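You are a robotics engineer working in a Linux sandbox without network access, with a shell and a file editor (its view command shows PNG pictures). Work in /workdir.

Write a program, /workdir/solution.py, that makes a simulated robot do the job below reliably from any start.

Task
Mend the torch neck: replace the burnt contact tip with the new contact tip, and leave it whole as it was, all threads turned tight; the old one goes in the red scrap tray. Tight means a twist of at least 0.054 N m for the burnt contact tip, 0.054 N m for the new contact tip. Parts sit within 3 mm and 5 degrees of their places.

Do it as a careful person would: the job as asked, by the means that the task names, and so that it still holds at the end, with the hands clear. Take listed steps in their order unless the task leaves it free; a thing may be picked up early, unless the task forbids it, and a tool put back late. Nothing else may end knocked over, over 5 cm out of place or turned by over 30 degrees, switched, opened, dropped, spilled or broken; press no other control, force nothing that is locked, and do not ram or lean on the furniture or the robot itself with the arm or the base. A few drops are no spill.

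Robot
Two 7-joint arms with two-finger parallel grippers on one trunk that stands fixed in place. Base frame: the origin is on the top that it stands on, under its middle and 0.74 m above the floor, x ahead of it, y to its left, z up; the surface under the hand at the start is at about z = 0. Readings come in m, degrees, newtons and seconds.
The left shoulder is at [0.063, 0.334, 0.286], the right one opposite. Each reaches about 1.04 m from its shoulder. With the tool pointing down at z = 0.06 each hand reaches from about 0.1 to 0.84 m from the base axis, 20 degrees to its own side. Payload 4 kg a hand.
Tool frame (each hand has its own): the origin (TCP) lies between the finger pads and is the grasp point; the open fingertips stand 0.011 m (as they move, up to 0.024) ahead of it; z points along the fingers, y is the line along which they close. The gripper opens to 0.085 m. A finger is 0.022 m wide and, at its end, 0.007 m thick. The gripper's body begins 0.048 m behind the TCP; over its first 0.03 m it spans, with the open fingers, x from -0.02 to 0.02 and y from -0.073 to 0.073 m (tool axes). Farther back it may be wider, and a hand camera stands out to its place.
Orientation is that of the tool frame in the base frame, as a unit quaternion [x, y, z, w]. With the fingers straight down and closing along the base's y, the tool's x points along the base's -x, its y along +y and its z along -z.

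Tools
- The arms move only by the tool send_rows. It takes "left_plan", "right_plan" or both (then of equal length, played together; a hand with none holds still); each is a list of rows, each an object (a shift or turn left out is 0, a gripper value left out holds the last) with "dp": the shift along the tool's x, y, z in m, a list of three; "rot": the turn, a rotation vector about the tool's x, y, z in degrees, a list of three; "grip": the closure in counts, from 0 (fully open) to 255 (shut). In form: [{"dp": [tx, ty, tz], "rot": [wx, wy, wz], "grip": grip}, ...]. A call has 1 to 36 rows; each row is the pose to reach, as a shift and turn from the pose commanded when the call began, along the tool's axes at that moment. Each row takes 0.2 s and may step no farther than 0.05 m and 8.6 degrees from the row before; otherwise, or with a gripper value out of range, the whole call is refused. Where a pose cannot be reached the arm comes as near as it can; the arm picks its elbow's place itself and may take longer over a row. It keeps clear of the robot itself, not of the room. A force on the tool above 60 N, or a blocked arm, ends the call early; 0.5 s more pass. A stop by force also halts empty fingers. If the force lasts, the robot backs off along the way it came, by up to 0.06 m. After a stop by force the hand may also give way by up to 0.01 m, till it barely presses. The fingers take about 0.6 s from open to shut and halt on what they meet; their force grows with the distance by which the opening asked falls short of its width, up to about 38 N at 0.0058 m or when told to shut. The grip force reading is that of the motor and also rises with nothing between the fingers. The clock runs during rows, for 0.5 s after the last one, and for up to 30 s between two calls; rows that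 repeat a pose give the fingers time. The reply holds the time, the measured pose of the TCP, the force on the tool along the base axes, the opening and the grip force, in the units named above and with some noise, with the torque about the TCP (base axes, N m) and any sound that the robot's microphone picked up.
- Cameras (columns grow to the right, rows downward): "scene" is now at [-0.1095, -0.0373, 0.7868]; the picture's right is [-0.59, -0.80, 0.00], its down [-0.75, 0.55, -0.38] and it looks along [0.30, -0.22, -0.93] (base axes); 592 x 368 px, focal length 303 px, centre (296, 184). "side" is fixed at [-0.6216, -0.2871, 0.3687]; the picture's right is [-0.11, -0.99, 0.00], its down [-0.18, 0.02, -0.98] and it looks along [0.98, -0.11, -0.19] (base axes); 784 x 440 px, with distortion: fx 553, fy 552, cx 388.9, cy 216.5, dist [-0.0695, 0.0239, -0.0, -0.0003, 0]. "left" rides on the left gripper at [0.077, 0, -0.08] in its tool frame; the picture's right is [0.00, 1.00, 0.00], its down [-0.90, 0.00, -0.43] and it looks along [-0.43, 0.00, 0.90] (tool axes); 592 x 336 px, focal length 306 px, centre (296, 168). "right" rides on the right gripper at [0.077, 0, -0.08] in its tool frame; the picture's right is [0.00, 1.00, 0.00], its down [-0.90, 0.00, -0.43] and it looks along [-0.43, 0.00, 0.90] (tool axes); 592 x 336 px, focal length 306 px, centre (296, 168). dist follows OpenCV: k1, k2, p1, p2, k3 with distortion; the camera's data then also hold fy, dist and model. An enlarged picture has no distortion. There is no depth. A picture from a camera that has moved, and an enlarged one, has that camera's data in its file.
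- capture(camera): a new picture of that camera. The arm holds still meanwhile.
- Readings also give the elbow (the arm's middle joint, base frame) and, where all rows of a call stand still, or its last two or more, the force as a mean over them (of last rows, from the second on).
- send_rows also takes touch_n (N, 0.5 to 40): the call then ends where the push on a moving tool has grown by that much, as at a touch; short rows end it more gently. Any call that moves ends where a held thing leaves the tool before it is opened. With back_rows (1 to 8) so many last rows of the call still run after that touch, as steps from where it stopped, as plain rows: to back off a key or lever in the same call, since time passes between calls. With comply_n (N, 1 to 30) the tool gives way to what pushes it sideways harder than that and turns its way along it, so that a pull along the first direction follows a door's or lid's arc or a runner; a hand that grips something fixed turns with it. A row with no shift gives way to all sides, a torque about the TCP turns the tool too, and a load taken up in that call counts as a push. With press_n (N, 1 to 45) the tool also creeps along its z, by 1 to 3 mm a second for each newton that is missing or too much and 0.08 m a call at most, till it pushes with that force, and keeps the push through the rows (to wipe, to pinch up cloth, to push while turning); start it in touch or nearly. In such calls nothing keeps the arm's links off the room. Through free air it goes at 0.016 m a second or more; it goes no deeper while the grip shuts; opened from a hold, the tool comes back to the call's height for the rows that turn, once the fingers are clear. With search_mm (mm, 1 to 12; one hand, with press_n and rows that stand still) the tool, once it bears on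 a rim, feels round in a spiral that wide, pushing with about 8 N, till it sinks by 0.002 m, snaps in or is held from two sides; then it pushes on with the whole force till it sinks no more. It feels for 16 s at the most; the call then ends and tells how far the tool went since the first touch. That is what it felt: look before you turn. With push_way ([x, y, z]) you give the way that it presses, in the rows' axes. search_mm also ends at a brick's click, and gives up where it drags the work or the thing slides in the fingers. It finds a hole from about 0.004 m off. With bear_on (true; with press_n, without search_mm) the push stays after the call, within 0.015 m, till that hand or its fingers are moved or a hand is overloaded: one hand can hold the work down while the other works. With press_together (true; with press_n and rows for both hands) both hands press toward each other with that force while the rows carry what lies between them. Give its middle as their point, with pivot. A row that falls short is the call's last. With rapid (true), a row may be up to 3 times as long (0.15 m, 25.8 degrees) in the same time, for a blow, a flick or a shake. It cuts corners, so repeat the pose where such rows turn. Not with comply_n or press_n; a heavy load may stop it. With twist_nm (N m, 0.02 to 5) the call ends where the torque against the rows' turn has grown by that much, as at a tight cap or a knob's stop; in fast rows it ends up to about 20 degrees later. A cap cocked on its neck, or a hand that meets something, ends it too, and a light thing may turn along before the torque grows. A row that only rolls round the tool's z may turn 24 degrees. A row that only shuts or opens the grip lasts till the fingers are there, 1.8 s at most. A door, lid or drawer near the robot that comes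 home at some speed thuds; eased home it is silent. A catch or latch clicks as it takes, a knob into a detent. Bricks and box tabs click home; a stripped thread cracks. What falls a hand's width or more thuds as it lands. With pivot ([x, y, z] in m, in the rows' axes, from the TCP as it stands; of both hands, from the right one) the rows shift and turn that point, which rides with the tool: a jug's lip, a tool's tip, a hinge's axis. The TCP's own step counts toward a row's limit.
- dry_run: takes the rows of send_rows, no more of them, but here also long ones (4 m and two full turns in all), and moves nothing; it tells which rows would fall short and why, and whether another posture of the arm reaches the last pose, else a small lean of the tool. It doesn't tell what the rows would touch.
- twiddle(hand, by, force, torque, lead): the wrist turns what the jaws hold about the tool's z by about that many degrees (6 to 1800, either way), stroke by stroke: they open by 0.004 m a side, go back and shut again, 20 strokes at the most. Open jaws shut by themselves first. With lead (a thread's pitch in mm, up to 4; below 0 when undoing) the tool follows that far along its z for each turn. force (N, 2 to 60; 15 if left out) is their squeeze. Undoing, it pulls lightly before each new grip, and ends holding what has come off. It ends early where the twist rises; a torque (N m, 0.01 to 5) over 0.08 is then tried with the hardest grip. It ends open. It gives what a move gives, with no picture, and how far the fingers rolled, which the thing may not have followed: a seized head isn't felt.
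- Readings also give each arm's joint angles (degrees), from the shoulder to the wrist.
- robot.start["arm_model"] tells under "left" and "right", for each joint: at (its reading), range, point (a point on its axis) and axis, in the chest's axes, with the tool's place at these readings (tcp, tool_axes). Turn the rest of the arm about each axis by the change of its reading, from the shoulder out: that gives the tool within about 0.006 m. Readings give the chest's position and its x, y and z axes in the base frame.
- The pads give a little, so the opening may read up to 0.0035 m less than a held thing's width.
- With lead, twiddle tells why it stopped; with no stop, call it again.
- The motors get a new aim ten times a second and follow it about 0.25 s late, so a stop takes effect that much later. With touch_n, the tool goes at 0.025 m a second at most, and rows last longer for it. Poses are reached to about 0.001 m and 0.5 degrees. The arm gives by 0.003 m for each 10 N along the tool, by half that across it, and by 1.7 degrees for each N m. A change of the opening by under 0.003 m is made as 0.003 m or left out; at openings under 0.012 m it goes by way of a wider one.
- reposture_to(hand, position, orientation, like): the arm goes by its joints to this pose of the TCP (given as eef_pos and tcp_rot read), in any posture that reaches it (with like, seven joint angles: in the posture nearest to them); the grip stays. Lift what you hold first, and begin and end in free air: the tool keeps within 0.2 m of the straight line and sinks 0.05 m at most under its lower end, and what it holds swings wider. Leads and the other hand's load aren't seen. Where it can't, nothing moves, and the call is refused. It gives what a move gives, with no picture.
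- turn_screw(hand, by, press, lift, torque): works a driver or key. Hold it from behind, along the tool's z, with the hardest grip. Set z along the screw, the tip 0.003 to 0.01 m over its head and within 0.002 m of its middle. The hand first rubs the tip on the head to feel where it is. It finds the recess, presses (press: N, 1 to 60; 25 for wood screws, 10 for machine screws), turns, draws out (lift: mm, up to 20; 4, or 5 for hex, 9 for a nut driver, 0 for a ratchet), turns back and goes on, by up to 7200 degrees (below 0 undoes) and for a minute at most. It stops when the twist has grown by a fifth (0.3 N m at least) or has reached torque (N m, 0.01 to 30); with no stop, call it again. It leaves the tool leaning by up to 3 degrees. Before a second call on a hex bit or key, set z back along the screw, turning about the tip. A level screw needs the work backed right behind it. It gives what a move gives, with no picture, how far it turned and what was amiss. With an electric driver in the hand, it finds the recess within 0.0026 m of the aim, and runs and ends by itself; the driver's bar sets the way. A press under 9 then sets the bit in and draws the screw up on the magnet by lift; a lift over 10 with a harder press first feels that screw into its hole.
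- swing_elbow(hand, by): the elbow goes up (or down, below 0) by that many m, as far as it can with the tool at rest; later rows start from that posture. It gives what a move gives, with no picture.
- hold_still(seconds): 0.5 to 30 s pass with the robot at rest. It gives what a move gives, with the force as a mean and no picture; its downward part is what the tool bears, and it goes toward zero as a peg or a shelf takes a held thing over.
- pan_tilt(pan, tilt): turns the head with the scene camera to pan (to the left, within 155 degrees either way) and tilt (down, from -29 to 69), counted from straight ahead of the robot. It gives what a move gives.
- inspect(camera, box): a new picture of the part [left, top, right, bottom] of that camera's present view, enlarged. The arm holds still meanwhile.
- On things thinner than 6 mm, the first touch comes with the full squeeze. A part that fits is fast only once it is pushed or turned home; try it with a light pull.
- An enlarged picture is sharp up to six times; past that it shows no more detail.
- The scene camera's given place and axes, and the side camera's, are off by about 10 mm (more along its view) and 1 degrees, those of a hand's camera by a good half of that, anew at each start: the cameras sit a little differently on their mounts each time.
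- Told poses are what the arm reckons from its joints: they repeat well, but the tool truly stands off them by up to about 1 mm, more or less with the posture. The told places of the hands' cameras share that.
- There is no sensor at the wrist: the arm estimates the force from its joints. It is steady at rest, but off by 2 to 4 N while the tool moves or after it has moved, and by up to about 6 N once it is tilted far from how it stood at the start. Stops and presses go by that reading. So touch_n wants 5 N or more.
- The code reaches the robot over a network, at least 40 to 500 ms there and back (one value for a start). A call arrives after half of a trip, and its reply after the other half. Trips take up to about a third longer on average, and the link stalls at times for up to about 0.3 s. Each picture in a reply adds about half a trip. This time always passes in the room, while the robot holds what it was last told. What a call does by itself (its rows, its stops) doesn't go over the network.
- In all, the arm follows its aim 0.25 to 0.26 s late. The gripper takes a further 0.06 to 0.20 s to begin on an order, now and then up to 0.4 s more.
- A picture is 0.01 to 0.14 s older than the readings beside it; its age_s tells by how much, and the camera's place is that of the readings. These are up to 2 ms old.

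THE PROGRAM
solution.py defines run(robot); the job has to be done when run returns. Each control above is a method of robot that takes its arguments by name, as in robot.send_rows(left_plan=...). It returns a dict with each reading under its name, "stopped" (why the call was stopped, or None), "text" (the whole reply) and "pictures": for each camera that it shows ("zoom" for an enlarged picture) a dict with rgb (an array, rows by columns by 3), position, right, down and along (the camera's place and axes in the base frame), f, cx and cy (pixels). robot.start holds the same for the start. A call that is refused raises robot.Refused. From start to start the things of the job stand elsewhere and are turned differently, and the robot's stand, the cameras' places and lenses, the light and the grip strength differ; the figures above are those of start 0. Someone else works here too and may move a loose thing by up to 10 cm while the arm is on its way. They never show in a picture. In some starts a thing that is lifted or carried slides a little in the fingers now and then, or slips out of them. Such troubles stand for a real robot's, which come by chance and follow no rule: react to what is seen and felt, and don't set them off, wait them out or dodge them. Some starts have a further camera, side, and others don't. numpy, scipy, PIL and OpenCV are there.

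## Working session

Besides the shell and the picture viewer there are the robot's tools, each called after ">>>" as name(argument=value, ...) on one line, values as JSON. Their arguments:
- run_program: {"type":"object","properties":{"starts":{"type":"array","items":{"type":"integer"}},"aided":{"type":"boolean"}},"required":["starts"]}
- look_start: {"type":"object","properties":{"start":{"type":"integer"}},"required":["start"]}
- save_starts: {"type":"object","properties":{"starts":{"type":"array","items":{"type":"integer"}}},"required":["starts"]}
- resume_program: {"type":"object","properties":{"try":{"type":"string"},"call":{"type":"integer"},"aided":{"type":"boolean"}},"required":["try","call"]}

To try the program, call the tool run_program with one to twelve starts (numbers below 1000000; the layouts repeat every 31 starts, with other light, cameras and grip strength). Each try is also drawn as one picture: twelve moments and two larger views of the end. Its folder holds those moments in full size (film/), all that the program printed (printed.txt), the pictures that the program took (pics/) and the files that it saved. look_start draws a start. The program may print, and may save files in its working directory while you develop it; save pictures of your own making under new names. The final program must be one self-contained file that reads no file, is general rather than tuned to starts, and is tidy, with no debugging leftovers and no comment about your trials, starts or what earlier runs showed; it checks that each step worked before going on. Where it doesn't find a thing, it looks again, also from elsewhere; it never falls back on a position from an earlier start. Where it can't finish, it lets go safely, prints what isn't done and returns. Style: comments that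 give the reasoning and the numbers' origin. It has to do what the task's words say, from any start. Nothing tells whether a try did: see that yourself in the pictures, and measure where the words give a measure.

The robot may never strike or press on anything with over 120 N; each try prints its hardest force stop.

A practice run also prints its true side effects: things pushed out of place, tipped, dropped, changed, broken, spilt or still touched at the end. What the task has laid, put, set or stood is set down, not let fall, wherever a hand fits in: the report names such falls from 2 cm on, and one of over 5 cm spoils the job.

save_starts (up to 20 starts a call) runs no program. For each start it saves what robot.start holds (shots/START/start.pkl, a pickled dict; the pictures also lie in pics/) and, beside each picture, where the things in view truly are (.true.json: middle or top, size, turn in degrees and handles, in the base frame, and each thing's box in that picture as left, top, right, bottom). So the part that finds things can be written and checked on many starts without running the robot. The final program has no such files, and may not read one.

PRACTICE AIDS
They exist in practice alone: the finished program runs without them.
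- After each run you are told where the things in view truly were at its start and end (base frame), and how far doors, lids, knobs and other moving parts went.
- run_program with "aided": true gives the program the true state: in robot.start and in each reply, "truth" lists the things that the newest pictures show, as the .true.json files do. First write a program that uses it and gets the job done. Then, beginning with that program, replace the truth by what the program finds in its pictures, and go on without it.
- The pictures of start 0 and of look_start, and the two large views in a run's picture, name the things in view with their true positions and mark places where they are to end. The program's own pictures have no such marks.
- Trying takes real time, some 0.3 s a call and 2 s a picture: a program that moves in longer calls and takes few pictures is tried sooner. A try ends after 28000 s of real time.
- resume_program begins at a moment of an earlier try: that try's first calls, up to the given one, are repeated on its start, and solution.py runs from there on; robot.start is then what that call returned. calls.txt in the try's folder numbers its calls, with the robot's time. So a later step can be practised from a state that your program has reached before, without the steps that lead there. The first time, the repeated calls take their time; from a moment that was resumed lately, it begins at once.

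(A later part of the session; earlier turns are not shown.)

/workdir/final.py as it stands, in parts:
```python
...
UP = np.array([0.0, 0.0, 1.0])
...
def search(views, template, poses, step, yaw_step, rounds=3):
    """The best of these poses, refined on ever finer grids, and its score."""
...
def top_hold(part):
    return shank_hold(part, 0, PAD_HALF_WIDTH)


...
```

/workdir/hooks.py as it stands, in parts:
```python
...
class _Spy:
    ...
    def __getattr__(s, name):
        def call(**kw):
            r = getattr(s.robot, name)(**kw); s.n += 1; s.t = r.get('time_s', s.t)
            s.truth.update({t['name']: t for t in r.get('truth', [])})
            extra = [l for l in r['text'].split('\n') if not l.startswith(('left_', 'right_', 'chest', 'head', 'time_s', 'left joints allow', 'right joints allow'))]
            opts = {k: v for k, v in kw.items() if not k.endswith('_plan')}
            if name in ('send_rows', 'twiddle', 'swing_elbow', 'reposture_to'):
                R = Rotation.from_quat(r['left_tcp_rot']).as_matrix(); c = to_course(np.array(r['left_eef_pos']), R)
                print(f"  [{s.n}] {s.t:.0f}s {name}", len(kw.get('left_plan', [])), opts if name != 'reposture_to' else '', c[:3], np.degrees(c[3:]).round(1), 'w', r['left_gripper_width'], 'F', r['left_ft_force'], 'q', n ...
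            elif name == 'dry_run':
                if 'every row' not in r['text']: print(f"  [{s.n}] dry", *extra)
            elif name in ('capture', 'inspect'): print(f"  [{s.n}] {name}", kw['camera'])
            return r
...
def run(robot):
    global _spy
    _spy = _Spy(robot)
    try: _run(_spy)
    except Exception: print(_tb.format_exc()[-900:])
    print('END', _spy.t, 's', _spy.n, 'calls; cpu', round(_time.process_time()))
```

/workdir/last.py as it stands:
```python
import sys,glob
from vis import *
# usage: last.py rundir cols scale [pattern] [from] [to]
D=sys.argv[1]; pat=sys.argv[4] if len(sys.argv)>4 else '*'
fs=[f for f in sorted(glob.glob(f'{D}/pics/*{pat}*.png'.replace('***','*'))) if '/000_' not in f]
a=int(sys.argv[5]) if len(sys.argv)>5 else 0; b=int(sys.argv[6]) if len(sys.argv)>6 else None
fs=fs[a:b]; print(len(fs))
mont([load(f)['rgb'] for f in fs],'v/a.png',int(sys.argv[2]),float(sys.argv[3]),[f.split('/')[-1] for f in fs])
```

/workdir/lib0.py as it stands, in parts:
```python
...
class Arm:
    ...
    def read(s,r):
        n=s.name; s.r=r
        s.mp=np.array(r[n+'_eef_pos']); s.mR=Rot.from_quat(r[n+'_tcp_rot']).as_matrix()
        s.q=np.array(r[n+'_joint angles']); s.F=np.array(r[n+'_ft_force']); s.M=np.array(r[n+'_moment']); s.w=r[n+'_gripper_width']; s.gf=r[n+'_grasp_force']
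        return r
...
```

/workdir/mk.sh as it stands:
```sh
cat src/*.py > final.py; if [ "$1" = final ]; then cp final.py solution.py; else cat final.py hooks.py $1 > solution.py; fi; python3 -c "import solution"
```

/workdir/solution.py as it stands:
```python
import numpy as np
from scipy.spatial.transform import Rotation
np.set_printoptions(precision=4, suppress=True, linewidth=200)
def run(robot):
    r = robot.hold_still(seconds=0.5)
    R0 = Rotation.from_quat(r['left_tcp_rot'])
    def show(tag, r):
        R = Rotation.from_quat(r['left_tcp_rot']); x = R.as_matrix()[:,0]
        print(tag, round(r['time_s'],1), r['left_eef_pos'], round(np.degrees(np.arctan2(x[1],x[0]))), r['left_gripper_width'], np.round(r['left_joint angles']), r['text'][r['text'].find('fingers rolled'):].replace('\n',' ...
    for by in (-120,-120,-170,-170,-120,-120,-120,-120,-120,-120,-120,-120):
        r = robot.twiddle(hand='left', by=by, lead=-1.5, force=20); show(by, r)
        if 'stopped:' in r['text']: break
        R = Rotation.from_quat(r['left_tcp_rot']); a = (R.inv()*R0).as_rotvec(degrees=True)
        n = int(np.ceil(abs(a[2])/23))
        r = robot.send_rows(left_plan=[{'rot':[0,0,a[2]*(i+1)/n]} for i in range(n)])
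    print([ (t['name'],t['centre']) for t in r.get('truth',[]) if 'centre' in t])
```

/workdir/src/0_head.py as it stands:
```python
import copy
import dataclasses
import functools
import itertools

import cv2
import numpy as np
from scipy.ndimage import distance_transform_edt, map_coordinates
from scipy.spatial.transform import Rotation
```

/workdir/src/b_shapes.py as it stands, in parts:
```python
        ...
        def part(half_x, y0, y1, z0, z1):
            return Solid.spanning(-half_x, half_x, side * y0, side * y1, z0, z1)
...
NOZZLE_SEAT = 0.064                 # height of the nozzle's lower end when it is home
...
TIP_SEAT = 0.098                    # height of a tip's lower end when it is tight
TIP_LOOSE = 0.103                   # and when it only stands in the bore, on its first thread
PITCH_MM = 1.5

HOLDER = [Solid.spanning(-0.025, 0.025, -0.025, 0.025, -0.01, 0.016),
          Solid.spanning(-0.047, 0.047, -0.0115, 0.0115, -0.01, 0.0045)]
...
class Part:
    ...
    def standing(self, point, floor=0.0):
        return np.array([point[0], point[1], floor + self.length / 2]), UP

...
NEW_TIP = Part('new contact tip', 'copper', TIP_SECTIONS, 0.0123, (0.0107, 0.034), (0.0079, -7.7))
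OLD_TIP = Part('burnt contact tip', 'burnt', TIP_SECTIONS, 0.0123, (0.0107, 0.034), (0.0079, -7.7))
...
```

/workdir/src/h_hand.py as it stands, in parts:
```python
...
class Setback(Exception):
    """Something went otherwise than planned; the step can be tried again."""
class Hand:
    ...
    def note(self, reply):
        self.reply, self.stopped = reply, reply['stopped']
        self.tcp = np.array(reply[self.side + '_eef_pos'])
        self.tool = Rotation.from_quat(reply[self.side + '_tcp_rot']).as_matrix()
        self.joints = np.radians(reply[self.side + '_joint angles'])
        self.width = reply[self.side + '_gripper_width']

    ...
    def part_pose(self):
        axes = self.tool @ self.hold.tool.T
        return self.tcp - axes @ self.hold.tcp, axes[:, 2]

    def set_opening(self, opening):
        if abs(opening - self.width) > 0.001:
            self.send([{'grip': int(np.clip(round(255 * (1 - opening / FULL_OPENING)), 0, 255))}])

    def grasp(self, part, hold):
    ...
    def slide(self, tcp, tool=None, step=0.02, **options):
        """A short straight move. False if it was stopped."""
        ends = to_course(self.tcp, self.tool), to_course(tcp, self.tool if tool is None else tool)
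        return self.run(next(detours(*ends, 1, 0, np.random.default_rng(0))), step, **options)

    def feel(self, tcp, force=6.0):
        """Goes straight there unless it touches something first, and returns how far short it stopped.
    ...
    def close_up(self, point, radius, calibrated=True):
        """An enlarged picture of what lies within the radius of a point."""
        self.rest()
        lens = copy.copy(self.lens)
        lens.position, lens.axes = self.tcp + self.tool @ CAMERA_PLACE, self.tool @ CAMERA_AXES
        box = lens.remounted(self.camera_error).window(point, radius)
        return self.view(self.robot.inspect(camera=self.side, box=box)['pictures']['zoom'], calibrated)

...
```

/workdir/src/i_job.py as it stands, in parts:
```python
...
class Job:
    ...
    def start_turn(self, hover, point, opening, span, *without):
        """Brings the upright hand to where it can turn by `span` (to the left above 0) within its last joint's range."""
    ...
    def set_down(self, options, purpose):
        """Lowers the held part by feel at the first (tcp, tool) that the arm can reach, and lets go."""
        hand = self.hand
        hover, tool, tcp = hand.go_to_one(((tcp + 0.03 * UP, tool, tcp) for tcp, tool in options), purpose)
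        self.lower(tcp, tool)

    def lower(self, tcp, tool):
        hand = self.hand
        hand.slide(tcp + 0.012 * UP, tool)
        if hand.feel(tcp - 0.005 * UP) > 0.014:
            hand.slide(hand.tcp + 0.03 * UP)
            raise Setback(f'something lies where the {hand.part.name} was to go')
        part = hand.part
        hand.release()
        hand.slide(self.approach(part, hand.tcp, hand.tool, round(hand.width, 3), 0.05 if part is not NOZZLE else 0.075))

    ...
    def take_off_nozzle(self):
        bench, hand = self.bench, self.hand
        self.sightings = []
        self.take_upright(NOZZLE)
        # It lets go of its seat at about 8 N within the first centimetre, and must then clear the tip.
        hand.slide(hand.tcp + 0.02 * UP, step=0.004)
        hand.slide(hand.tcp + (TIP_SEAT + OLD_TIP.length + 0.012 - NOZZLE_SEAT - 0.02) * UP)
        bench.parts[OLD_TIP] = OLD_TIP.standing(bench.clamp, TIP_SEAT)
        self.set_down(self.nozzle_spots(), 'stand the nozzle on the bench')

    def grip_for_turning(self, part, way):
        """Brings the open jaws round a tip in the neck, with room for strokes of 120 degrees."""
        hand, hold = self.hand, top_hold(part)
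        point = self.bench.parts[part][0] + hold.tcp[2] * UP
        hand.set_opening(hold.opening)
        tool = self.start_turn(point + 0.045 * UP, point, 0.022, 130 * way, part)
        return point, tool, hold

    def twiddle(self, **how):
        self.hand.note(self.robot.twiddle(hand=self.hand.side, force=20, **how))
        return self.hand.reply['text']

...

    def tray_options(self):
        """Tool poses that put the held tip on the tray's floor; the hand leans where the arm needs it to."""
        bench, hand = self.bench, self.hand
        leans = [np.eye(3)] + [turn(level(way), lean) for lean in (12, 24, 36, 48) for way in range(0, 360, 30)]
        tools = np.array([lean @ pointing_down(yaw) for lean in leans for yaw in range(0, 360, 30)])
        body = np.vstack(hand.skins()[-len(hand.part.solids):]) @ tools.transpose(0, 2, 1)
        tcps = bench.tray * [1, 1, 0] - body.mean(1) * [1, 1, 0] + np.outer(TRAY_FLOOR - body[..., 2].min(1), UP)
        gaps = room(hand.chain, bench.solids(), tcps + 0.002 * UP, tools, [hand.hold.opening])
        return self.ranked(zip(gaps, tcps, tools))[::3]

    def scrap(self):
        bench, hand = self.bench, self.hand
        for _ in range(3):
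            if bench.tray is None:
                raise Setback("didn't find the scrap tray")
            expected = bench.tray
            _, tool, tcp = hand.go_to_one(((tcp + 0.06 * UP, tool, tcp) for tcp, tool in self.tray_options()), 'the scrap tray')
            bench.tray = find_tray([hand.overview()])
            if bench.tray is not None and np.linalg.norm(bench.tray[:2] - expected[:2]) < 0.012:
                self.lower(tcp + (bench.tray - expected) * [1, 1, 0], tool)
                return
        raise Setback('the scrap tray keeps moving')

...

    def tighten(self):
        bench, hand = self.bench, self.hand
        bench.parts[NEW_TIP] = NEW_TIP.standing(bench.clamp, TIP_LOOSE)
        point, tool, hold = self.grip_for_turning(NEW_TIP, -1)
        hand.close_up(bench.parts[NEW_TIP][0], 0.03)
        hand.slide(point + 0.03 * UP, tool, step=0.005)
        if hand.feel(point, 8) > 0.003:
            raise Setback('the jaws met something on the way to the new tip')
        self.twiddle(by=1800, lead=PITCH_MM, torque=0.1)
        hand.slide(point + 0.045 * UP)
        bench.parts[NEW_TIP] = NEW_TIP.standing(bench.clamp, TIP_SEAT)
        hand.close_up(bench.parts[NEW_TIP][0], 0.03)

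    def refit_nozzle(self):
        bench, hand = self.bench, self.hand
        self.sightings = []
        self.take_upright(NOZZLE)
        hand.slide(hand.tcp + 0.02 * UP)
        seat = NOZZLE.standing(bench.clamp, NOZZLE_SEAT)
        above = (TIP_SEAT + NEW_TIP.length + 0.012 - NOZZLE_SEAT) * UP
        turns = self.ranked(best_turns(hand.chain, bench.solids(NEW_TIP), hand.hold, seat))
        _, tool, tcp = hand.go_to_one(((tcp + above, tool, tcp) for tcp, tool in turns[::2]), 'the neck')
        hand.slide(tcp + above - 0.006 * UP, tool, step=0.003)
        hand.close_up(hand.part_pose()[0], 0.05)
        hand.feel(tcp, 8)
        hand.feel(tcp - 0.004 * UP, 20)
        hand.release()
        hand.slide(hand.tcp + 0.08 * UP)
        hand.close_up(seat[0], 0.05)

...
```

```bash
cd /workdir && python3 - <<'EOF'
p='src/i_job.py'; s=open(p).read()
a=s.index('    def grip_for_turning('); b=s.index('    def tray_options(')
s=s[:a]+'''    def turn_tip(self, part, way, most, **how):
        """Turns a tip in the neck (way 1 tightens) till the robot tells why it stopped; returns that text and
        the degrees turned. Each call makes one stroke, since longer ones swing the camera all round."""
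        hand, hold = self.hand, top_hold(part)
        point = self.bench.parts[part][0] + hold.tcp[2] * UP
        hand.set_opening(hold.opening)
        tool = self.start_turn(point + 0.045 * UP, point, 0.022, -way * STROKE, part)
        if hand.feel(point, 8) > 0.003:
            raise Setback(f'the jaws met something on the way to the {part.name}')
        turned = 0
        while turned < most:
            hand.note(self.robot.twiddle(hand=hand.side, by=way * STROKE, lead=way * PITCH_MM, **how))
            text = hand.reply['text']
            turned += abs(float(re.search(r'fingers rolled: (\\S+)', text).group(1))) or STROKE
            if 'stopped' in text:
                break
            hand.slide(point + (hand.tcp[2] - point[2]) * UP, tool)
        return text, turned

    def unscrew(self):
        hand = self.hand
        # The thread is 5 mm long, or three and a half turns; five are plenty.
        text, _ = self.turn_tip(OLD_TIP, -1, 1800, force=40)
        if 'come off its thread' not in text or not hand.grasp(OLD_TIP, top_hold(OLD_TIP)):
            raise Setback("the burnt tip didn't come off")
        hand.slide(hand.tcp + 0.025 * UP, step=0.005)

'''+s[b:]
a=s.index('    def tighten('); b=s.index('    def refit_nozzle(')
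s=s[:a]+'''    def tighten(self):
        bench, hand = self.bench, self.hand
        bench.parts[NEW_TIP] = NEW_TIP.standing(bench.clamp, TIP_LOOSE)
        print(self.turn_tip(NEW_TIP, 1, 1800, force=20, torque=0.1)[1])
        hand.slide(hand.tcp + 0.045 * UP)
        bench.parts[NEW_TIP] = NEW_TIP.standing(bench.clamp, TIP_SEAT)
        hand.close_up(bench.parts[NEW_TIP][0], 0.03)

'''+s[b:]
s=s.replace("tcp + 0.03 * UP, tool, tcp) for tcp, tool in options), purpose)","tcp + 0.04 * UP, tool, tcp) for tcp, tool in options), purpose)\n        hand.close_up(hand.part_pose()[0], 0.05)")
s=s.replace("""        hand.slide(tcp + 0.012 * UP, tool)
        if hand.feel(tcp - 0.005 * UP) > 0.014:""","""        hand.slide(tcp + 0.028 * UP, tool)
        if hand.feel(tcp - 0.005 * UP) > 0.030:""")
s=s.replace("OLD_TIP.length + 0.012 - NOZZLE_SEAT - 0.02)","OLD_TIP.length + 0.03 - NOZZLE_SEAT - 0.02)")
s=s.replace("""                self.lower(tcp + (bench.tray - expected) * [1, 1, 0], tool)
""","""                hand.close_up(hand.part_pose()[0], 0.03)
                self.lower(tcp + (bench.tray - expected) * [1, 1, 0], tool)
                hand.close_up(bench.tray * [1, 1, 0], 0.06)
""")
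open(p,'w').write(s)
p='src/b_shapes.py'; s=open(p).read()
s=s.replace("PITCH_MM = 1.5\n","PITCH_MM = 1.5\nSTROKE = 150                        # degrees that the hand turns a tip in one go\n")
open(p,'w').write(s)
p='src/0_head.py'; s=open(p).read()
s=s.replace("import itertools\n","import itertools\nimport re\n")
open(p,'w').write(s)
p='hooks.py'; s=open(p).read()
s=s.replace("print(_tb.format_exc()[-900:])","print(_tb.format_exc()[-600:])")
s=s.replace("    print('END'","    print('\\n'.join(['.' * 60] * 0), end='')\n    print('END'")
s=s.replace("extra = [l for l","extra = [l.replace('(left hand): the force on the tool changed by as much as was asked; the commanded pose now lies on the row\\'s line, as far along as the tool got', 'TOUCH') for l")
open(p,'w').write(s)
EOF
sh mk.sh
```

```text
(no output)
```

>>> run_program(starts=[62,66], aided=true)

```text
start 62: the program ran to its end; ended at 77 s after 54 calls; force stops 0; side effects: none; picture: runs/021_start62/film.png
truly, at the start (base frame, m): new contact tip middle [0.113, -0.144, 0.008], turned -159.0 degrees; torch nozzle middle [0.025, -0.18, 0.103], turned -45.0 degrees; scrap top [0.205, -0.433, 0.004], turned -39.0 degrees; leaflet middle [0.355, -0.051, 0.133], turned -28.0 degrees; red scrap tray middle [0.205, -0.433, 0.013], turned -39.0 degrees
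truly, at the end (base frame, m): new contact tip middle [0.113, -0.144, 0.008], turned -159.0 degrees; torch nozzle middle [0.214, -0.31, 0.039], turned -5.0 degrees; burnt contact tip middle [0.025, -0.18, 0.119], turned -45.0 degrees; scrap top [0.205, -0.433, 0.004], turned -39.0 degrees; red scrap tray middle [0.205, -0.433, 0.013], turned -39.0 degrees; leaflet middle [0.355, -0.051, 0.133], turned -28.0 degrees
 {} [ 0.0247 -0.181   0.1086] [   0.3   -0.2 -150.1] w 0.0289 F [0.1, 3.8, 2.0] q [90 40 -6 89  5 52 52]
< take 0.5 
< take_upright 0.5 
  [41] 54s send_rows 5 {} [ 0.0256 -0.1813  0.1291] [   0.1   -0.3 -150.1] w 0.0289 F [-0.2, 2.5, 0.5] q [90 38 -6 88  5 55 52] heard: pop
  [42] 56s send_rows 5 {} [ 0.0248 -0.1816  0.2156] [   0.1   -0.3 -150.1] w 0.0289 F [0.3, 3.0, -1.0] q [90 32 -6 80  4 68 53]
> set_down
> neck_holds new contact tip
< neck_holds 0.1 
> go
  [44] 64s send_rows 16 {} [ 0.2147 -0.3112  0.0827] [  -0.3    0.1 -110. ] w 0.0289 F [0.9, 0.6, -0.3] q [79 60  7 50 -6 70 37]
< go 1.3 True
  [46] inspect left
> lower
  [47] 66s send_rows 1 {} [ 0.2145 -0.3111  0.0721] [   0.4    0.  -110. ] w 0.0289 F [1.4, 1.2, 0.8] q [79 61  7 50 -6 70 37]
  [48] 70s send_rows 17 {'touch_n': 6.0} [ 0.2146 -0.311   0.0449] [   0.4    0.  -110. ] w 0.0289 F [-1.2, 2.3, 1.2] q [79 62  6 51 -6 67 37] stopped in row 17 TOUCH
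  [50] 72s send_rows 1 {} [ 0.2146 -0.3111  0.0449] [   0.4    0.  -110. ] w 0.0443 F [-1.0, 1.8, 1.0] q [79 62  6 51 -6 67 37]
  [51] 74s send_rows 4 {} [ 0.2147 -0.3111  0.1199] [   0.4    0.  -110. ] w 0.0443 F [1.5, 2.6, 1.3] q [78 58  6 46 -5 76 36]
< lower 0.0 
< set_down 3.3 
< take_off_nozzle 3.8 
> unscrew
> turn_tip burnt contact tip
  [52] 75s send_rows 1 {} [ 0.2148 -0.3111  0.1199] [   0.4    0.  -110. ] w 0.0265 F [1.6, 2.4, 1.1] q [78 58  6 46 -5 76 36]
> start_turn burnt contact tip
  [53] 76s swing_elbow 0 {'hand': 'left', 'by': 0.2} [ 0.2148 -0.3111  0.1199] [   0.4    0.  -110. ] w 0.0265 F [1.5, 2.4, 1.2] q [78 58  6 46 -5 76 36] left hand out of reach, approached as far as the arm can: row 1
  [54] 77s swing_elbow 0 {'hand': 'left', 'by': 0.2} [ 0.2148 -0.3111  0.1199] [   0.4    0.  -110. ] w 0.0265 F [1.4, 2.3, 1.1] q [78 58  6 46 -5 76 36] left hand out of reach, approached as far as the arm can: row 1
6, in g
    r = f(self, *a, **k)
  File "solution.py", line 1294, in start_turn
    return hand.go_to_one(((hover, tool, point) for tool, _ in tools), 'turn the wrist over the neck',
           ~~~~~~~~~~~~~~^^^^^^^^^^^^^^^^^^^^^^^^^^^^^^^^^^^^^^^^^^^^^^^^^^^^^^^^^^^^^^^^^^^^^^^^^^^^^
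                          suits=lambda joints: abs(joints[6] + roll) < 3.0)[1]
                          ^^^^^^^^^^^^^^^^^^^^^^^^^^^^^^^^^^^^^^^^^^^^^^^^^
  File "solution.py", line 1165, in go_to_one
    raise Setback(f'found no way to {purpose}')
<run_path>.Setback: found no way to turn the wrist over the neck

END 76.6 s 54 calls; cpu 8

start 66: the program ran to its end; ended at 475 s after 190 calls; force stops 0; side effects: none; picture: runs/021_start66/film.png
truly, at the start (base frame, m): new contact tip middle [0.189, -0.073, 0.008], turned -179.0 degrees; torch nozzle middle [0.11, -0.155, 0.103], turned 90.0 degrees; scrap top [0.047, 0.183, 0.004], turned 89.0 degrees
truly, at the end (base frame, m): new contact tip middle [0.11, -0.155, 0.119], turned 45.0 degrees; torch nozzle middle [0.11, -0.155, 0.103], turned 90.0 degrees; burnt contact tip middle [0.045, 0.162, 0.012], turned -179.0 degrees; scrap top [0.047, 0.182, 0.004], turned 89.0 degrees; leaflet middle [-0.176, -0.068, 0.133], turned 90.0 degrees; star knob middle [0.04, -0.535, 0.016], turned 90.0 degrees; red scrap tray middle [0.047, 0.182, 0.013], turned 89.0 degrees; clamp bar middle [0.04, -0.61, 0.007], turned 88.0 degrees
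asked for
< turn_tip 0.7 
1071.0
  [166] 433s send_rows 3 {} [ 0.1093 -0.1546  0.1818] [ 0.1 -0.1 -4.4] w 0.0192 F [0.1, 0.2, 0.9] q [ 83  31  -2  89   1  60 -81]
  [168] inspect left
< tighten 0.7 
> refit_nozzle
> take_upright nozzle
> take nozzle
  [169] 436s send_rows 1 {} [ 0.1093 -0.1547  0.1814] [ 0.1 -0.1 -4.4] w 0.0442 F [0.0, -0.1, 0.9] q [ 83  31  -2  89   1  60 -81]
> go
  [171] 438s send_rows 6 {} [ 0.18   -0.2456  0.1241] [-0.  -0.1 -0.1] w 0.0442 F [0.2, -0.1, 0.2] q [ 78  47   0  70   0  64 -78]
< go 0.4 True
> look_again nozzle
  [173] inspect left
   fit nozzle 1 [ 0.1792 -0.2456  0.0394] tilt 0.0 to 4 sup 0.98 moved [-0.1 -0.2  0.2] TRUE [0.18, -0.245, 0.039] 0
   fit nozzle 1 [ 0.1793 -0.2456  0.0395] tilt 0.0 to 4 sup 0.98 moved [0.  0.  0.1] TRUE [0.18, -0.245, 0.039] 0
< look_again 0.0 True
  [174] 442s send_rows 5 {} [ 0.1787 -0.2457  0.1003] [ 0.3  0.3 -0.1] w 0.0442 F [0.3, 0.6, 0.8] q [ 78  49   0  71   0  61 -78]
  [175] 448s send_rows 28 {'touch_n': 8} [ 0.1797 -0.2461  0.0452] [ 0.2  0.3 -0.1] w 0.0442 F [1.4, 0.7, 0.1] q [ 78  53   0  73   0  54 -78]
  [176] 450s send_rows 1 {} [ 0.1797 -0.246   0.0453] [ 0.3  0.3 -0.1] w 0.0301 F [1.8, 0.6, -0.1] q [ 78  53   0  73   0  54 -78]
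< take 0.5 
< take_upright 0.6 
  [177] 451s send_rows 1 {} [ 0.1797 -0.2456  0.0645] [ 0.3  0.3 -0.1] w 0.0301 F [1.1, 0.0, -0.9] q [ 78  51   0  72   0  57 -78]
> go
  [179] 454s send_rows 9 {} [ 0.1094 -0.1549  0.1969] [-0.3 -0.3  0.3] w 0.0301 F [0.3, 0.3, -0.1] q [ 84  29  -1  88   1  62 -85]
< go 0.4 True
  [180] 455s send_rows 3 {} [ 0.1087 -0.1552  0.1894] [ 0.   0.2 -0.1] w 0.0301 F [1.8, 1.2, -0.5] q [ 83  30  -1  88   0  61 -84]
  [182] inspect left
  [183] 465s send_rows 36 {'touch_n': 8} [ 0.109  -0.1551  0.1199] [ 0.1  0.2 -0.1] w 0.0301 F [0.4, 1.9, 4.3] q [ 83  36  -1  94   0  51 -84]
  [184] 467s send_rows 5 {'touch_n': 8} [ 0.1092 -0.155   0.114 ] [ 0.   0.2 -0.1] w 0.0301 F [0.4, 1.0, -0.2] q [ 83  36  -1  94   0  50 -84] stopped in row 5 TOUCH
  [186] 470s send_rows 5 {'touch_n': 20} [ 0.1096 -0.1549  0.1088] [ 0.   0.2 -0.1] w 0.0301 F [0.8, 3.7, 9.3] q [ 83  36  -1  94   0  49 -84] heard: snap
  [187] 471s send_rows 1 {} [ 0.1095 -0.1549  0.1088] [ 0.   0.2 -0.1] w 0.0445 F [0.6, 0.5, 0.9] q [ 83  36  -1  94   0  49 -84]
  [188] 473s send_rows 4 {} [ 0.1096 -0.1549  0.1843] [-0.1  0.2 -0.1] w 0.0445 F [0.5, 0.6, 0.3] q [ 83  30  -1  89   0  60 -84]
  [190] inspect left
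< refit_nozzle 1.1 
< do 17.0 
END 474.1 s 190 calls; cpu 17
```

```bash
cd /workdir && sed -n '/^> set_down/,$p' runs/021_start66/printed.txt | grep -v '^[<>] \(go\|lower\|neck_holds\)' | cut -c1-215 | head -170; python3 last.py runs/021_start66 4 0.6 zoom 5
```

```text
> set_down
  [44] 67s send_rows 8 {} [ 0.1796 -0.2449  0.0844] [-0.1  0.1 60.1] w 0.0301 F [1.1, 0.4, -0.3] q [  89   50   22   73  -20   60 -125]
  [46] inspect left
  [47] 70s send_rows 1 {} [ 0.1799 -0.2452  0.0722] [ 0.  -0.  60.1] w 0.0301 F [1.3, 1.1, -0.3] q [  89   52   22   73  -20   59 -125]
  [48] 74s send_rows 17 {'touch_n': 6.0} [ 0.1793 -0.2454  0.0444] [ 0.  -0.  60.1] w 0.0301 F [0.5, 1.4, 1.5] q [  89   54   21   74  -20   56 -124] stopped in row 17 TOUCH
  [50] 76s send_rows 1 {} [ 0.1793 -0.2455  0.0444] [ 0.  -0.  60.1] w 0.0445 F [0.7, 0.6, 1.0] q [  89   54   21   74  -20   56 -124]
  [51] 78s send_rows 4 {} [ 0.1789 -0.245   0.1196] [ 0. -0. 60.] w 0.0445 F [0.5, 0.2, 0.2] q [  90   48   22   71  -18   64 -126]
< set_down 2.0 
< take_off_nozzle 2.5 
> unscrew
> turn_tip burnt contact tip
  [52] 79s send_rows 1 {} [ 0.179  -0.2451  0.1197] [ 0. -0. 60.] w 0.0262 F [0.5, 0.3, 0.8] q [  89   48   22   71  -18   65 -126]
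> start_turn burnt contact tip
  [54] 87s send_rows 24 {} [ 0.109  -0.1549  0.1801] [  0.2  -0.3 -60.3] w 0.0262 F [1.0, 1.0, 0.2] q [ 86  31   3  89  -2  60 -23]
< start_turn 1.6 
  [55] 92s send_rows 23 {'touch_n': 8} [ 0.1099 -0.1551  0.1355] [  0.2  -0.1 -60.1] w 0.0262 F [-0.2, 1.5, 0.8] q [ 87  34   4  93  -3  53 -22]
  [56] 103s twiddle 0 {'hand': 'left', 'by': -150, 'lead': -1.5, 'force': 40} [ 0.1095 -0.1546  0.1366] [-0.2  0.1 89.7] w 0.0192 F [-0.4, 1.0, 0.8] q [ 110   38   41   94  -29   58 -149] fingers rolled: -150.0 stro
  [57] 108s send_rows 19 {} [ 0.1095 -0.1544  0.1359] [  0.4  -0.1 -60. ] w 0.0192 F [-0.7, 1.8, 0.5] q [ 85  34   1  93  -1  54 -23]
  [58] 119s twiddle 0 {'hand': 'left', 'by': -150, 'lead': -1.5, 'force': 40} [ 0.1095 -0.1556  0.1369] [-0.   0.2 90.2] w 0.0192 F [0.2, 0.5, -0.2] q [ 108   38   39   94  -27   58 -151] fingers rolled: -150.0 stro
  [59] 124s send_rows 19 {} [ 0.1087 -0.1546  0.1371] [ -0.   -0.3 -60.3] w 0.0192 F [1.0, 0.4, -0.4] q [ 84  34  -1  93   1  53 -25]
  [60] 135s twiddle 0 {'hand': 'left', 'by': -150, 'lead': -1.5, 'force': 40} [ 0.1094 -0.1547  0.1376] [-0.   0.2 90.2] w 0.0192 F [0.3, 1.1, -0.2] q [ 107   37   37   94  -26   58 -152] fingers rolled: -150.0 stro
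  [61] 139s send_rows 19 {} [ 0.1094 -0.155   0.138 ] [  0.1  -0.2 -60.1] w 0.0192 F [0.2, 0.2, 1.6] q [ 82  34  -3  92   2  54 -26]
  [62] 150s twiddle 0 {'hand': 'left', 'by': -150, 'lead': -1.5, 'force': 40} [ 0.1095 -0.1547  0.1383] [-0.1 -0.1 89.8] w 0.0192 F [-1.1, -0.8, 0.7] q [ 106   37   35   94  -24   57 -153] fingers rolled: -150.0 str
  [63] 155s send_rows 19 {} [ 0.1092 -0.155   0.1384] [ -0.2   0.3 -60. ] w 0.0192 F [0.3, 0.1, 0.5] q [ 80  34  -6  93   4  53 -27]
  [64] 166s twiddle 0 {'hand': 'left', 'by': -150, 'lead': -1.5, 'force': 40} [ 0.1095 -0.1543  0.1388] [ 0.  -0.  89.8] w 0.0192 F [1.2, 1.0, 0.4] q [ 104   36   33   94  -22   57 -154] fingers rolled: -150.0 strok
  [65] 171s send_rows 19 {} [ 0.1093 -0.1552  0.1387] [ -0.1  -0.1 -59.7] w 0.0192 F [0.2, 0.9, 0.3] q [ 79  34  -8  92   6  54 -29]
  [66] 182s twiddle 0 {'hand': 'left', 'by': -150, 'lead': -1.5, 'force': 40} [ 0.1093 -0.1545  0.1394] [ 0.   0.2 89.9] w 0.0192 F [-0.3, 1.2, -0.6] q [ 103   36   30   93  -21   56 -156] fingers rolled: -150.0 str
  [67] 186s send_rows 19 {} [ 0.1097 -0.1548  0.1393] [  0.1  -0.1 -60.1] w 0.0192 F [1.0, 0.2, 1.0] q [ 78  34 -10  92   7  54 -30]
  [68] 197s twiddle 0 {'hand': 'left', 'by': -150, 'lead': -1.5, 'force': 40} [ 0.1095 -0.1548  0.14  ] [ 0.1  0.1 89.8] w 0.0192 F [-0.5, -0.2, 0.5] q [ 102   36   29   93  -20   56 -157] fingers rolled: -150.0 str
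  [69] 202s send_rows 19 {} [ 0.1099 -0.1552  0.1398] [ -0.   -0.3 -59.6] w 0.0192 F [0.2, 0.8, 1.2] q [ 77  35 -11  92   8  54 -32]
  [70] 211s twiddle 0 {'hand': 'left', 'by': -150, 'lead': -1.5, 'force': 40} [ 0.1088 -0.1544  0.1453] [-0.1  0.1 90.5] w 0.0125 F [0.0, -0.1, 0.8] q [ 102   35   28   93  -19   57 -158] fingers rolled: -150.0 stro
< turn_tip 1.7 
  [71] 212s send_rows 1 {} [ 0.1088 -0.1543  0.1452] [-0.1  0.1 90.5] w 0.0125 F [-0.2, 0.2, 0.7] q [ 102   35   28   93  -19   57 -158]
  [72] 214s send_rows 5 {} [ 0.1092 -0.1548  0.1706] [-0.1  0.1 90.5] w 0.0125 F [0.4, -1.0, -0.3] q [ 102   33   28   91  -18   60 -159]
< unscrew 1.7 
> scrap
> tray_options
< tray_options 0.0 
  [74] 218s send_rows 15 {} [0.0458 0.1826 0.0964] [31.1 18.2 89.9] w 0.0125 F [0.7, 0.3, 1.4] q [  93   32   23  132  -21   57 -141]
  [76] capture left
  [78] inspect left
  [79] 223s send_rows 2 {} [0.0517 0.1717 0.0645] [31.4 18.  90.2] w 0.0125 F [-0.7, -1.1, 0.6] q [  91   38   21  130  -24   53 -139]
  [80] 227s send_rows 17 {'touch_n': 6.0} [0.0515 0.1722 0.0366] [31.4 17.9 90.2] w 0.0125 F [-0.1, -0.2, 3.0] q [  90   43   20  130  -26   48 -136] stopped in row 17 TOUCH
  [82] 230s send_rows 1 {} [0.0514 0.1723 0.0365] [31.4 18.  90.2] w 0.0259 F [-0.4, -0.1, 2.0] q [  90   43   20  130  -26   48 -136]
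  [83] 231s send_rows 3 {} [0.0652 0.1465 0.0774] [31.4 17.9 90.1] w 0.0259 F [-1.5, 0.7, 0.7] q [  91   38   23  125  -21   59 -140]
  [85] inspect left
< scrap 0.7 
> locate new contact tip
> look_at
  [87] 237s send_rows 12 {} [ 0.1874 -0.1224  0.1203] [17.9 -0.2 89.8] w 0.0259 F [-0.1, 0.1, 2.6] q [  91   46   26   78  -13   76 -154]
< look_at 0.7 
  [89] capture left
> sight new contact tip
  [91] inspect left
   fit new contact tip 1 [ 0.1878 -0.0737  0.0068] tilt 97.2 to -180 sup 0.89 moved [ 0.   0.  -0.3] TRUE [0.189, -0.073, 0.008] 98
< sight 0.5 
< locate 1.2 
> fetch_lying new contact tip
> lift_out new contact tip
> look_at
  [92] dry left hand would fall short: row 14, 15, 16, 17, 18, 19, 20, 21, 22, 23, 24, 25 (row 14: the arm would meet the robot's body; short by 0.001 m and 129.0 degrees; another posture of the arm reaches the last
  [93] dry left hand would fall short: row 14, 15, 16, 17, 18, 19, 20, 21, 22, 23, 24, 25 (row 14: the arm would meet the robot's body; short by 0.001 m and 129.0 degrees; another posture of the arm reaches the last
  [94] dry left hand would fall short: row 12, 13, 14, 15, 16, 17, 18, 19, 20, 21, 22, 23, 24, 25, 26, 27 (row 12: the arm would meet the robot's body; short by 0.001 m and 137.0 degrees; another posture of the arm 
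  [96] 244s send_rows 4 {} [ 0.2219 -0.0888  0.1112] [ 0.2 17.8 90.1] w 0.0259 F [0.5, -0.4, 0.8] q [  70   39   17   95  -29   62 -128]
< look_at 0.9 
> look_again new contact tip
  [98] inspect left
   fit new contact tip 1 [ 0.1881 -0.0739  0.0075] tilt 97.3 to -180 sup 1.0 moved [ 0.3 -0.2  0.7] TRUE [0.189, -0.073, 0.008] 98
   fit new contact tip 2 [ 0.1882 -0.0737  0.0079] tilt 97.5 to -180 sup 0.89 moved [0.1 0.2 0.4] TRUE [0.189, -0.073, 0.008] 98
< look_again 0.1 True
> take new contact tip
  [100] 251s send_rows 15 {} [ 0.1713 -0.0744  0.0733] [ 0.2 -7.8  0.6] w 0.0259 F [-0.4, -0.2, 0.8] q [ 86  33   8 112   6  34 -85]
> look_again new contact tip
  [102] inspect left
   fit new contact tip 1 [ 0.1877 -0.0734  0.0078] tilt 97.6 to -180 sup 1.0 moved [-0.5  0.3 -0.1] TRUE [0.189, -0.073, 0.008] 98
   fit new contact tip 3 [ 0.188  -0.0736  0.0082] tilt 98.3 to -179 sup 0.86 moved [ 0.3 -0.2  0.3] TRUE [0.189, -0.073, 0.008] 98
< look_again 0.1 True
  [103] 255s send_rows 5 {} [ 0.174  -0.074   0.0515] [ 0.6 -7.8  0.7] w 0.0259 F [0.2, -0.1, 0.9] q [ 86  36   8 112   6  31 -84]
  [104] 258s send_rows 12 {'touch_n': 8} [ 0.1768 -0.0743  0.0289] [ 0.6 -7.8  0.7] w 0.0259 F [-0.5, -0.7, 1.1] q [ 85  39   8 113   6  28 -84]
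  [105] 259s send_rows 1 {} [ 0.1769 -0.0742  0.0287] [ 0.6 -7.8  0.7] w 0.0125 F [-0.4, -0.4, 1.0] q [ 85  39   8 113   6  28 -84]
< take 0.2 
  [106] 260s send_rows 2 {} [ 0.1733 -0.0746  0.0606] [ 0.6 -7.8  0.7] w 0.0125 F [-0.5, -0.2, -0.2] q [ 86  35   8 112   6  32 -84]
< lift_out 2.8 
> lay_out new contact tip
> set_down
  [108] 266s send_rows 21 {} [ 0.189  -0.0792  0.0683] [  -4.2    6.8 -150.1] w 0.0125 F [-0.7, 1.2, 0.3] q [ 36  45 -47 109  37  41  48]
  [110] inspect left
  [111] 269s send_rows 1 {} [ 0.1882 -0.0789  0.0571] [  -4.4    6.5 -149.9] w 0.0125 F [-0.1, 0.0, 0.1] q [ 37  46 -45 110  38  39  47]
  [112] 273s send_rows 17 {'touch_n': 6.0} [ 0.189  -0.0798  0.0289] [  -4.4    6.5 -149.9] w 0.0125 F [0.2, 0.5, 1.0] q [ 39  48 -42 110  41  35  45] stopped in row 17 TOUCH
  [114] 276s send_rows 1 {} [ 0.189  -0.08    0.0289] [  -4.4    6.4 -149.9] w 0.0262 F [0.0, 0.1, 0.1] q [ 39  48 -42 110  41  35  45]
  [115] 277s send_rows 3 {} [ 0.1949 -0.0764  0.0787] [  -4.4    6.4 -149.9] w 0.0262 F [1.5, -0.6, -0.3] q [ 35  44 -48 109  36  42  49]
< set_down 1.0 
< lay_out 1.1 
> locate new contact tip
> look_at
  [117] 279s send_rows 2 {} [ 0.2153 -0.0533  0.1199] [ -12.9   12.9 -150. ] w 0.0262 F [-0.2, -1.7, 1.4] q [ 16  42 -60 113  30  39  62]
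< look_at 0.3 
  [119] capture left
> sight new contact tip
  [121] inspect left
   fit new contact tip 1 [ 0.1798 -0.0861  0.007 ] tilt 98.0 to 30 sup 0.89 moved [-0.  -0.1 -0.3] TRUE [0.18, -0.086, 0.008] 98
< sight 0.5 
< locate 0.9 
> take new contact tip
  [123] 284s send_rows 4 {} [ 0.2236 -0.0602  0.0554] [ -24.2   41.4 -149.7] w 0.0262 F [1.6, -0.4, 2.2] q [  0  76 -66 104  26  45  85]
> look_again new contact tip
  [125] inspect left
   fit new contact tip 1 [ 0.1798 -0.0864  0.0077] tilt 97.4 to 30 sup 0.96 moved [-0.  -0.3  0.7] TRUE [0.18, -0.086, 0.008] 98
   fit new contact tip 2 [ 0.1798 -0.0862  0.0074] tilt 98.3 to 30 sup 0.88 moved [-0.   0.2 -0.3] TRUE [0.18, -0.086, 0.008] 98
< look_again 0.1 True
  [126] 288s send_rows 5 {} [ 0.2094 -0.0688  0.0405] [ -24.2   41.6 -149.8] w 0.0262 F [2.0, -0.6, 1.5] q [  2  77 -65 104  26  41  85]
  [127] 291s send_rows 12 {'touch_n': 8} [ 0.1949 -0.0779  0.0266] [ -23.7   41.5 -150. ] w 0.0262 F [1.7, -0.1, 1.3] q [  5  78 -63 105  27  38  84]
  [128] 292s send_rows 1 {} [ 0.1948 -0.0777  0.0264] [ -23.7   41.5 -150. ] w 0.0125 F [1.6, 0.0, 1.3] q [  5  78 -63 105  28  38  84]
< take 0.2 
  [129] 294s send_rows 2 {} [ 0.2146 -0.0658  0.0477] [ -23.7   41.5 -150. ] w 0.0125 F [0.8, -0.9, 0.1] q [  2  76 -66 104  26  43  85]
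< fetch_lying 5.1 
> insert
  [131] 300s send_rows 25 {} [ 0.1271 -0.1449  0.1634] [-25.3  43.2  29.9] w 0.0122 F [2.5, 1.4, 1.9] q [ 33  43 -30 105 -42  48 -55]
> measure_hold
  [133] inspect left
   fit new contact tip 1 [ 0.1076 -0.156   0.149 ] tilt 2.3 to 55 sup 0.86 moved [-1.5 -0.6 -0. ] TRUE [0.11, -0.155, 0.148] 4
< measure_hold 0.1 0.8571428571428571
  [134] 303s send_rows 5 {} [ 0.1286 -0.1436  0.1508] [-23.6  41.7  30.4] w 0.0122 F [1.4, 0.0, 2.9] q [ 34  43 -29 104 -40  48 -57]
> measure_hold
  [136] inspect left
   fit new contact tip 1 [ 0.1095 -0.1547  0.1358] tilt 1.2 to 0 sup 0.86 moved [ 0.2 -0.2  0.2] TRUE [0.111, -0.154, 0.136] 2
< measure_hold 0.0 0.8620689655172413
  [137] 306s send_rows 2 {} [ 0.1281 -0.1446  0.1467] [-23.2  40.7  30.2] w 0.0122 F [1.0, -0.7, 3.3] q [ 35  43 -28 104 -40  47 -57]
> measure_hold
  [139] inspect left
   fit new contact tip 1 [ 0.1093 -0.1553  0.1311] tilt 0.4 to -37 sup 0.91 moved [-0.   0.1  0. ] TRUE [0.111, -0.154, 0.131] 1
< measure_hold 0.0 0.9137931034482759
  [140] 310s send_rows 6 {'touch_n': 6.0} [ 0.1274 -0.1447  0.14  ] [-23.4  40.9  30.2] w 0.0122 F [0.2, -2.6, 4.0] q [ 35  44 -29 105 -40  46 -56] stopped in row 6 TOUCH
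  [143] inspect left
  [144] 314s send_rows 1 {} [ 0.128  -0.1436  0.1398] [-23.4  40.8  30.2] w 0.0262 F [1.6, -0.3, 3.9] q [ 35  44 -29 105 -40  46 -56]
  [146] inspect left
  [147] 317s send_rows 3 {} [ 0.1284 -0.1442  0.1801] [-23.   40.8  29.8] w 0.0262 F [1.8, 0.3, 0.5] q [ 35  39 -28 103 -39  51 -60]
< insert 0.6 
> tighten
> turn_tip new contact tip
> start_turn new contact tip
  [149] 320s send_rows 7 {} [ 0.1093 -0.1554  0.1857] [-0.3  0.1 30.3] w 0.0262 F [0.7, -0.1, 0.3] q [  81   30   -5   89    3   60 -117]
< start_turn 0.6 
  [150] 325s send_rows 23 {'touch_n': 8} [ 0.1093 -0.1543  0.1407] [-0.2  0.2 30.1] w 0.0262 F [0.2, -0.1, 1.8] q [  81   34   -5   93    3   54 -117]
  [151] 334s twiddle 0 {'hand': 'left', 'by': 150, 'lead': 1.5, 'force': 20, 'torque': 0.1} [ 0.1091 -0.155   0.14  ] [   0.    -0.  -119.9] w 0.0192 F [0.4, 0.9, 0.0] q [ 61  40 -37  91  27  58  13] fingers rolled:
  [152] 338s send_rows 19 {} [ 0.1096 -0.1546  0.1404] [-0.   0.1 30.3] w 0.0192 F [-0.2, 0.3, 1.0] q [  86   34    3   93   -2   54 -112]
  [153] 347s twiddle 0 {'hand': 'left', 'by': 150, 'lead': 1.5, 'force': 20, 'torque': 0.1} [ 0.1093 -0.155   0.1397] [   0.    -0.  -120.3] w 0.0192 F [-0.1, 0.3, 1.4] q [ 63  39 -34  92  25  57  15] fingers rolled
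  [154] 352s send_rows 19 {} [ 0.1092 -0.1551  0.1396] [-0.2  0.3 30.3] w 0.0192 F [1.0, 0.8, 0.9] q [  88   34    6   93   -4   54 -111]
  [155] 361s twiddle 0 {'hand': 'left', 'by': 150, 'lead': 1.5, 'force': 20, 'torque': 0.1} [ 0.1097 -0.1547  0.1385] [   0.1   -0.1 -119.7] w 0.0192 F [0.9, -1.0, 0.7] q [ 64  39 -34  92  24  57  15] fingers rolled
  [156] 365s send_rows 19 {} [ 0.1097 -0.1552  0.1385] [-0.1  0.2 30. ] w 0.0192 F [0.3, 0.2, 0.7] q [  88   34    6   93   -4   53 -110]
  [157] 374s twiddle 0 {'hand': 'left', 'by': 150, 'lead': 1.5, 'force': 20, 'torque': 0.1} [ 0.1093 -0.1548  0.1379] [   0.1   -0.1 -120. ] w 0.0192 F [1.2, 0.4, 1.5] q [ 64  39 -33  92  24  57  16] fingers rolled:
  [158] 379s send_rows 19 {} [ 0.1096 -0.1551  0.1383] [-0.3  0.2 30. ] w 0.0192 F [1.3, -0.1, 1.9] q [  88   34    6   93   -5   53 -110]
  [159] 388s twiddle 0 {'hand': 'left', 'by': 150, 'lead': 1.5, 'force': 20, 'torque': 0.1} [ 0.1096 -0.1546  0.1376] [  -0.     0.3 -119.9] w 0.0192 F [-0.7, 0.8, 0.8] q [ 64  38 -33  92  24  57  16] fingers rolled
  [160] 393s send_rows 19 {} [ 0.1093 -0.1551  0.1374] [-0.2 -0.1 30.1] w 0.0192 F [0.9, -0.6, 1.8] q [  88   34    7   93   -5   53 -110]
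  [161] 401s twiddle 0 {'hand': 'left', 'by': 150, 'lead': 1.5, 'force': 20, 'torque': 0.1} [ 0.1094 -0.1547  0.1369] [  -0.1   -0.1 -120.1] w 0.0192 F [1.7, 0.9, 1.0] q [ 64  38 -33  92  24  57  16] fingers rolled:
  [162] 406s send_rows 19 {} [ 0.1092 -0.1551  0.1373] [-0.1 -0.1 30.1] w 0.0192 F [0.8, 0.9, 0.6] q [  89   34    7   93   -5   53 -110]
  [163] 415s twiddle 0 {'hand': 'left', 'by': 150, 'lead': 1.5, 'force': 20, 'torque': 0.1} [ 0.1096 -0.1547  0.1365] [  -0.2    0.  -119.7] w 0.0192 F [2.1, 0.0, 1.2] q [ 64  38 -32  92  24  56  16] fingers rolled:
  [164] 419s send_rows 19 {} [ 0.1097 -0.1552  0.1364] [ 0.2  0.1 29.7] w 0.0192 F [0.4, 0.8, 0.8] q [  89   34    7   93   -5   54 -109]
  [165] 431s twiddle 0 {'hand': 'left', 'by': 150, 'lead': 1.5, 'force': 20, 'torque': 0.1} [ 0.1096 -0.155   0.1363] [ 0.1 -0.1 -4.4] w 0.0192 F [0.7, 0.5, 1.3] q [ 83  34  -2  93   1  53 -81] fingers rolled: 21.0 
< turn_tip 0.7 
1071.0
  [166] 433s send_rows 3 {} [ 0.1093 -0.1546  0.1818] [ 0.1 -0.1 -4.4] w 0.0192 F [0.1, 0.2, 0.9] q [ 83  31  -2  89   1  60 -81]
  [168] inspect left
< tighten 0.7 
> refit_nozzle
> take_upright nozzle
> take nozzle
  [169] 436s send_rows 1 {} [ 0.1093 -0.1547  0.1814] [ 0.1 -0.1 -4.4] w 0.0442 F [0.0, -0.1, 0.9] q [ 83  31  -2  89   1  60 -81]
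  [171] 438s send_rows 6 {} [ 0.18   -0.2456  0.1241] [-0.  -0.1 -0.1] w 0.0442 F [0.2, -0.1, 0.2] q [ 78  47   0  70   0  64 -78]
> look_again nozzle
19
```

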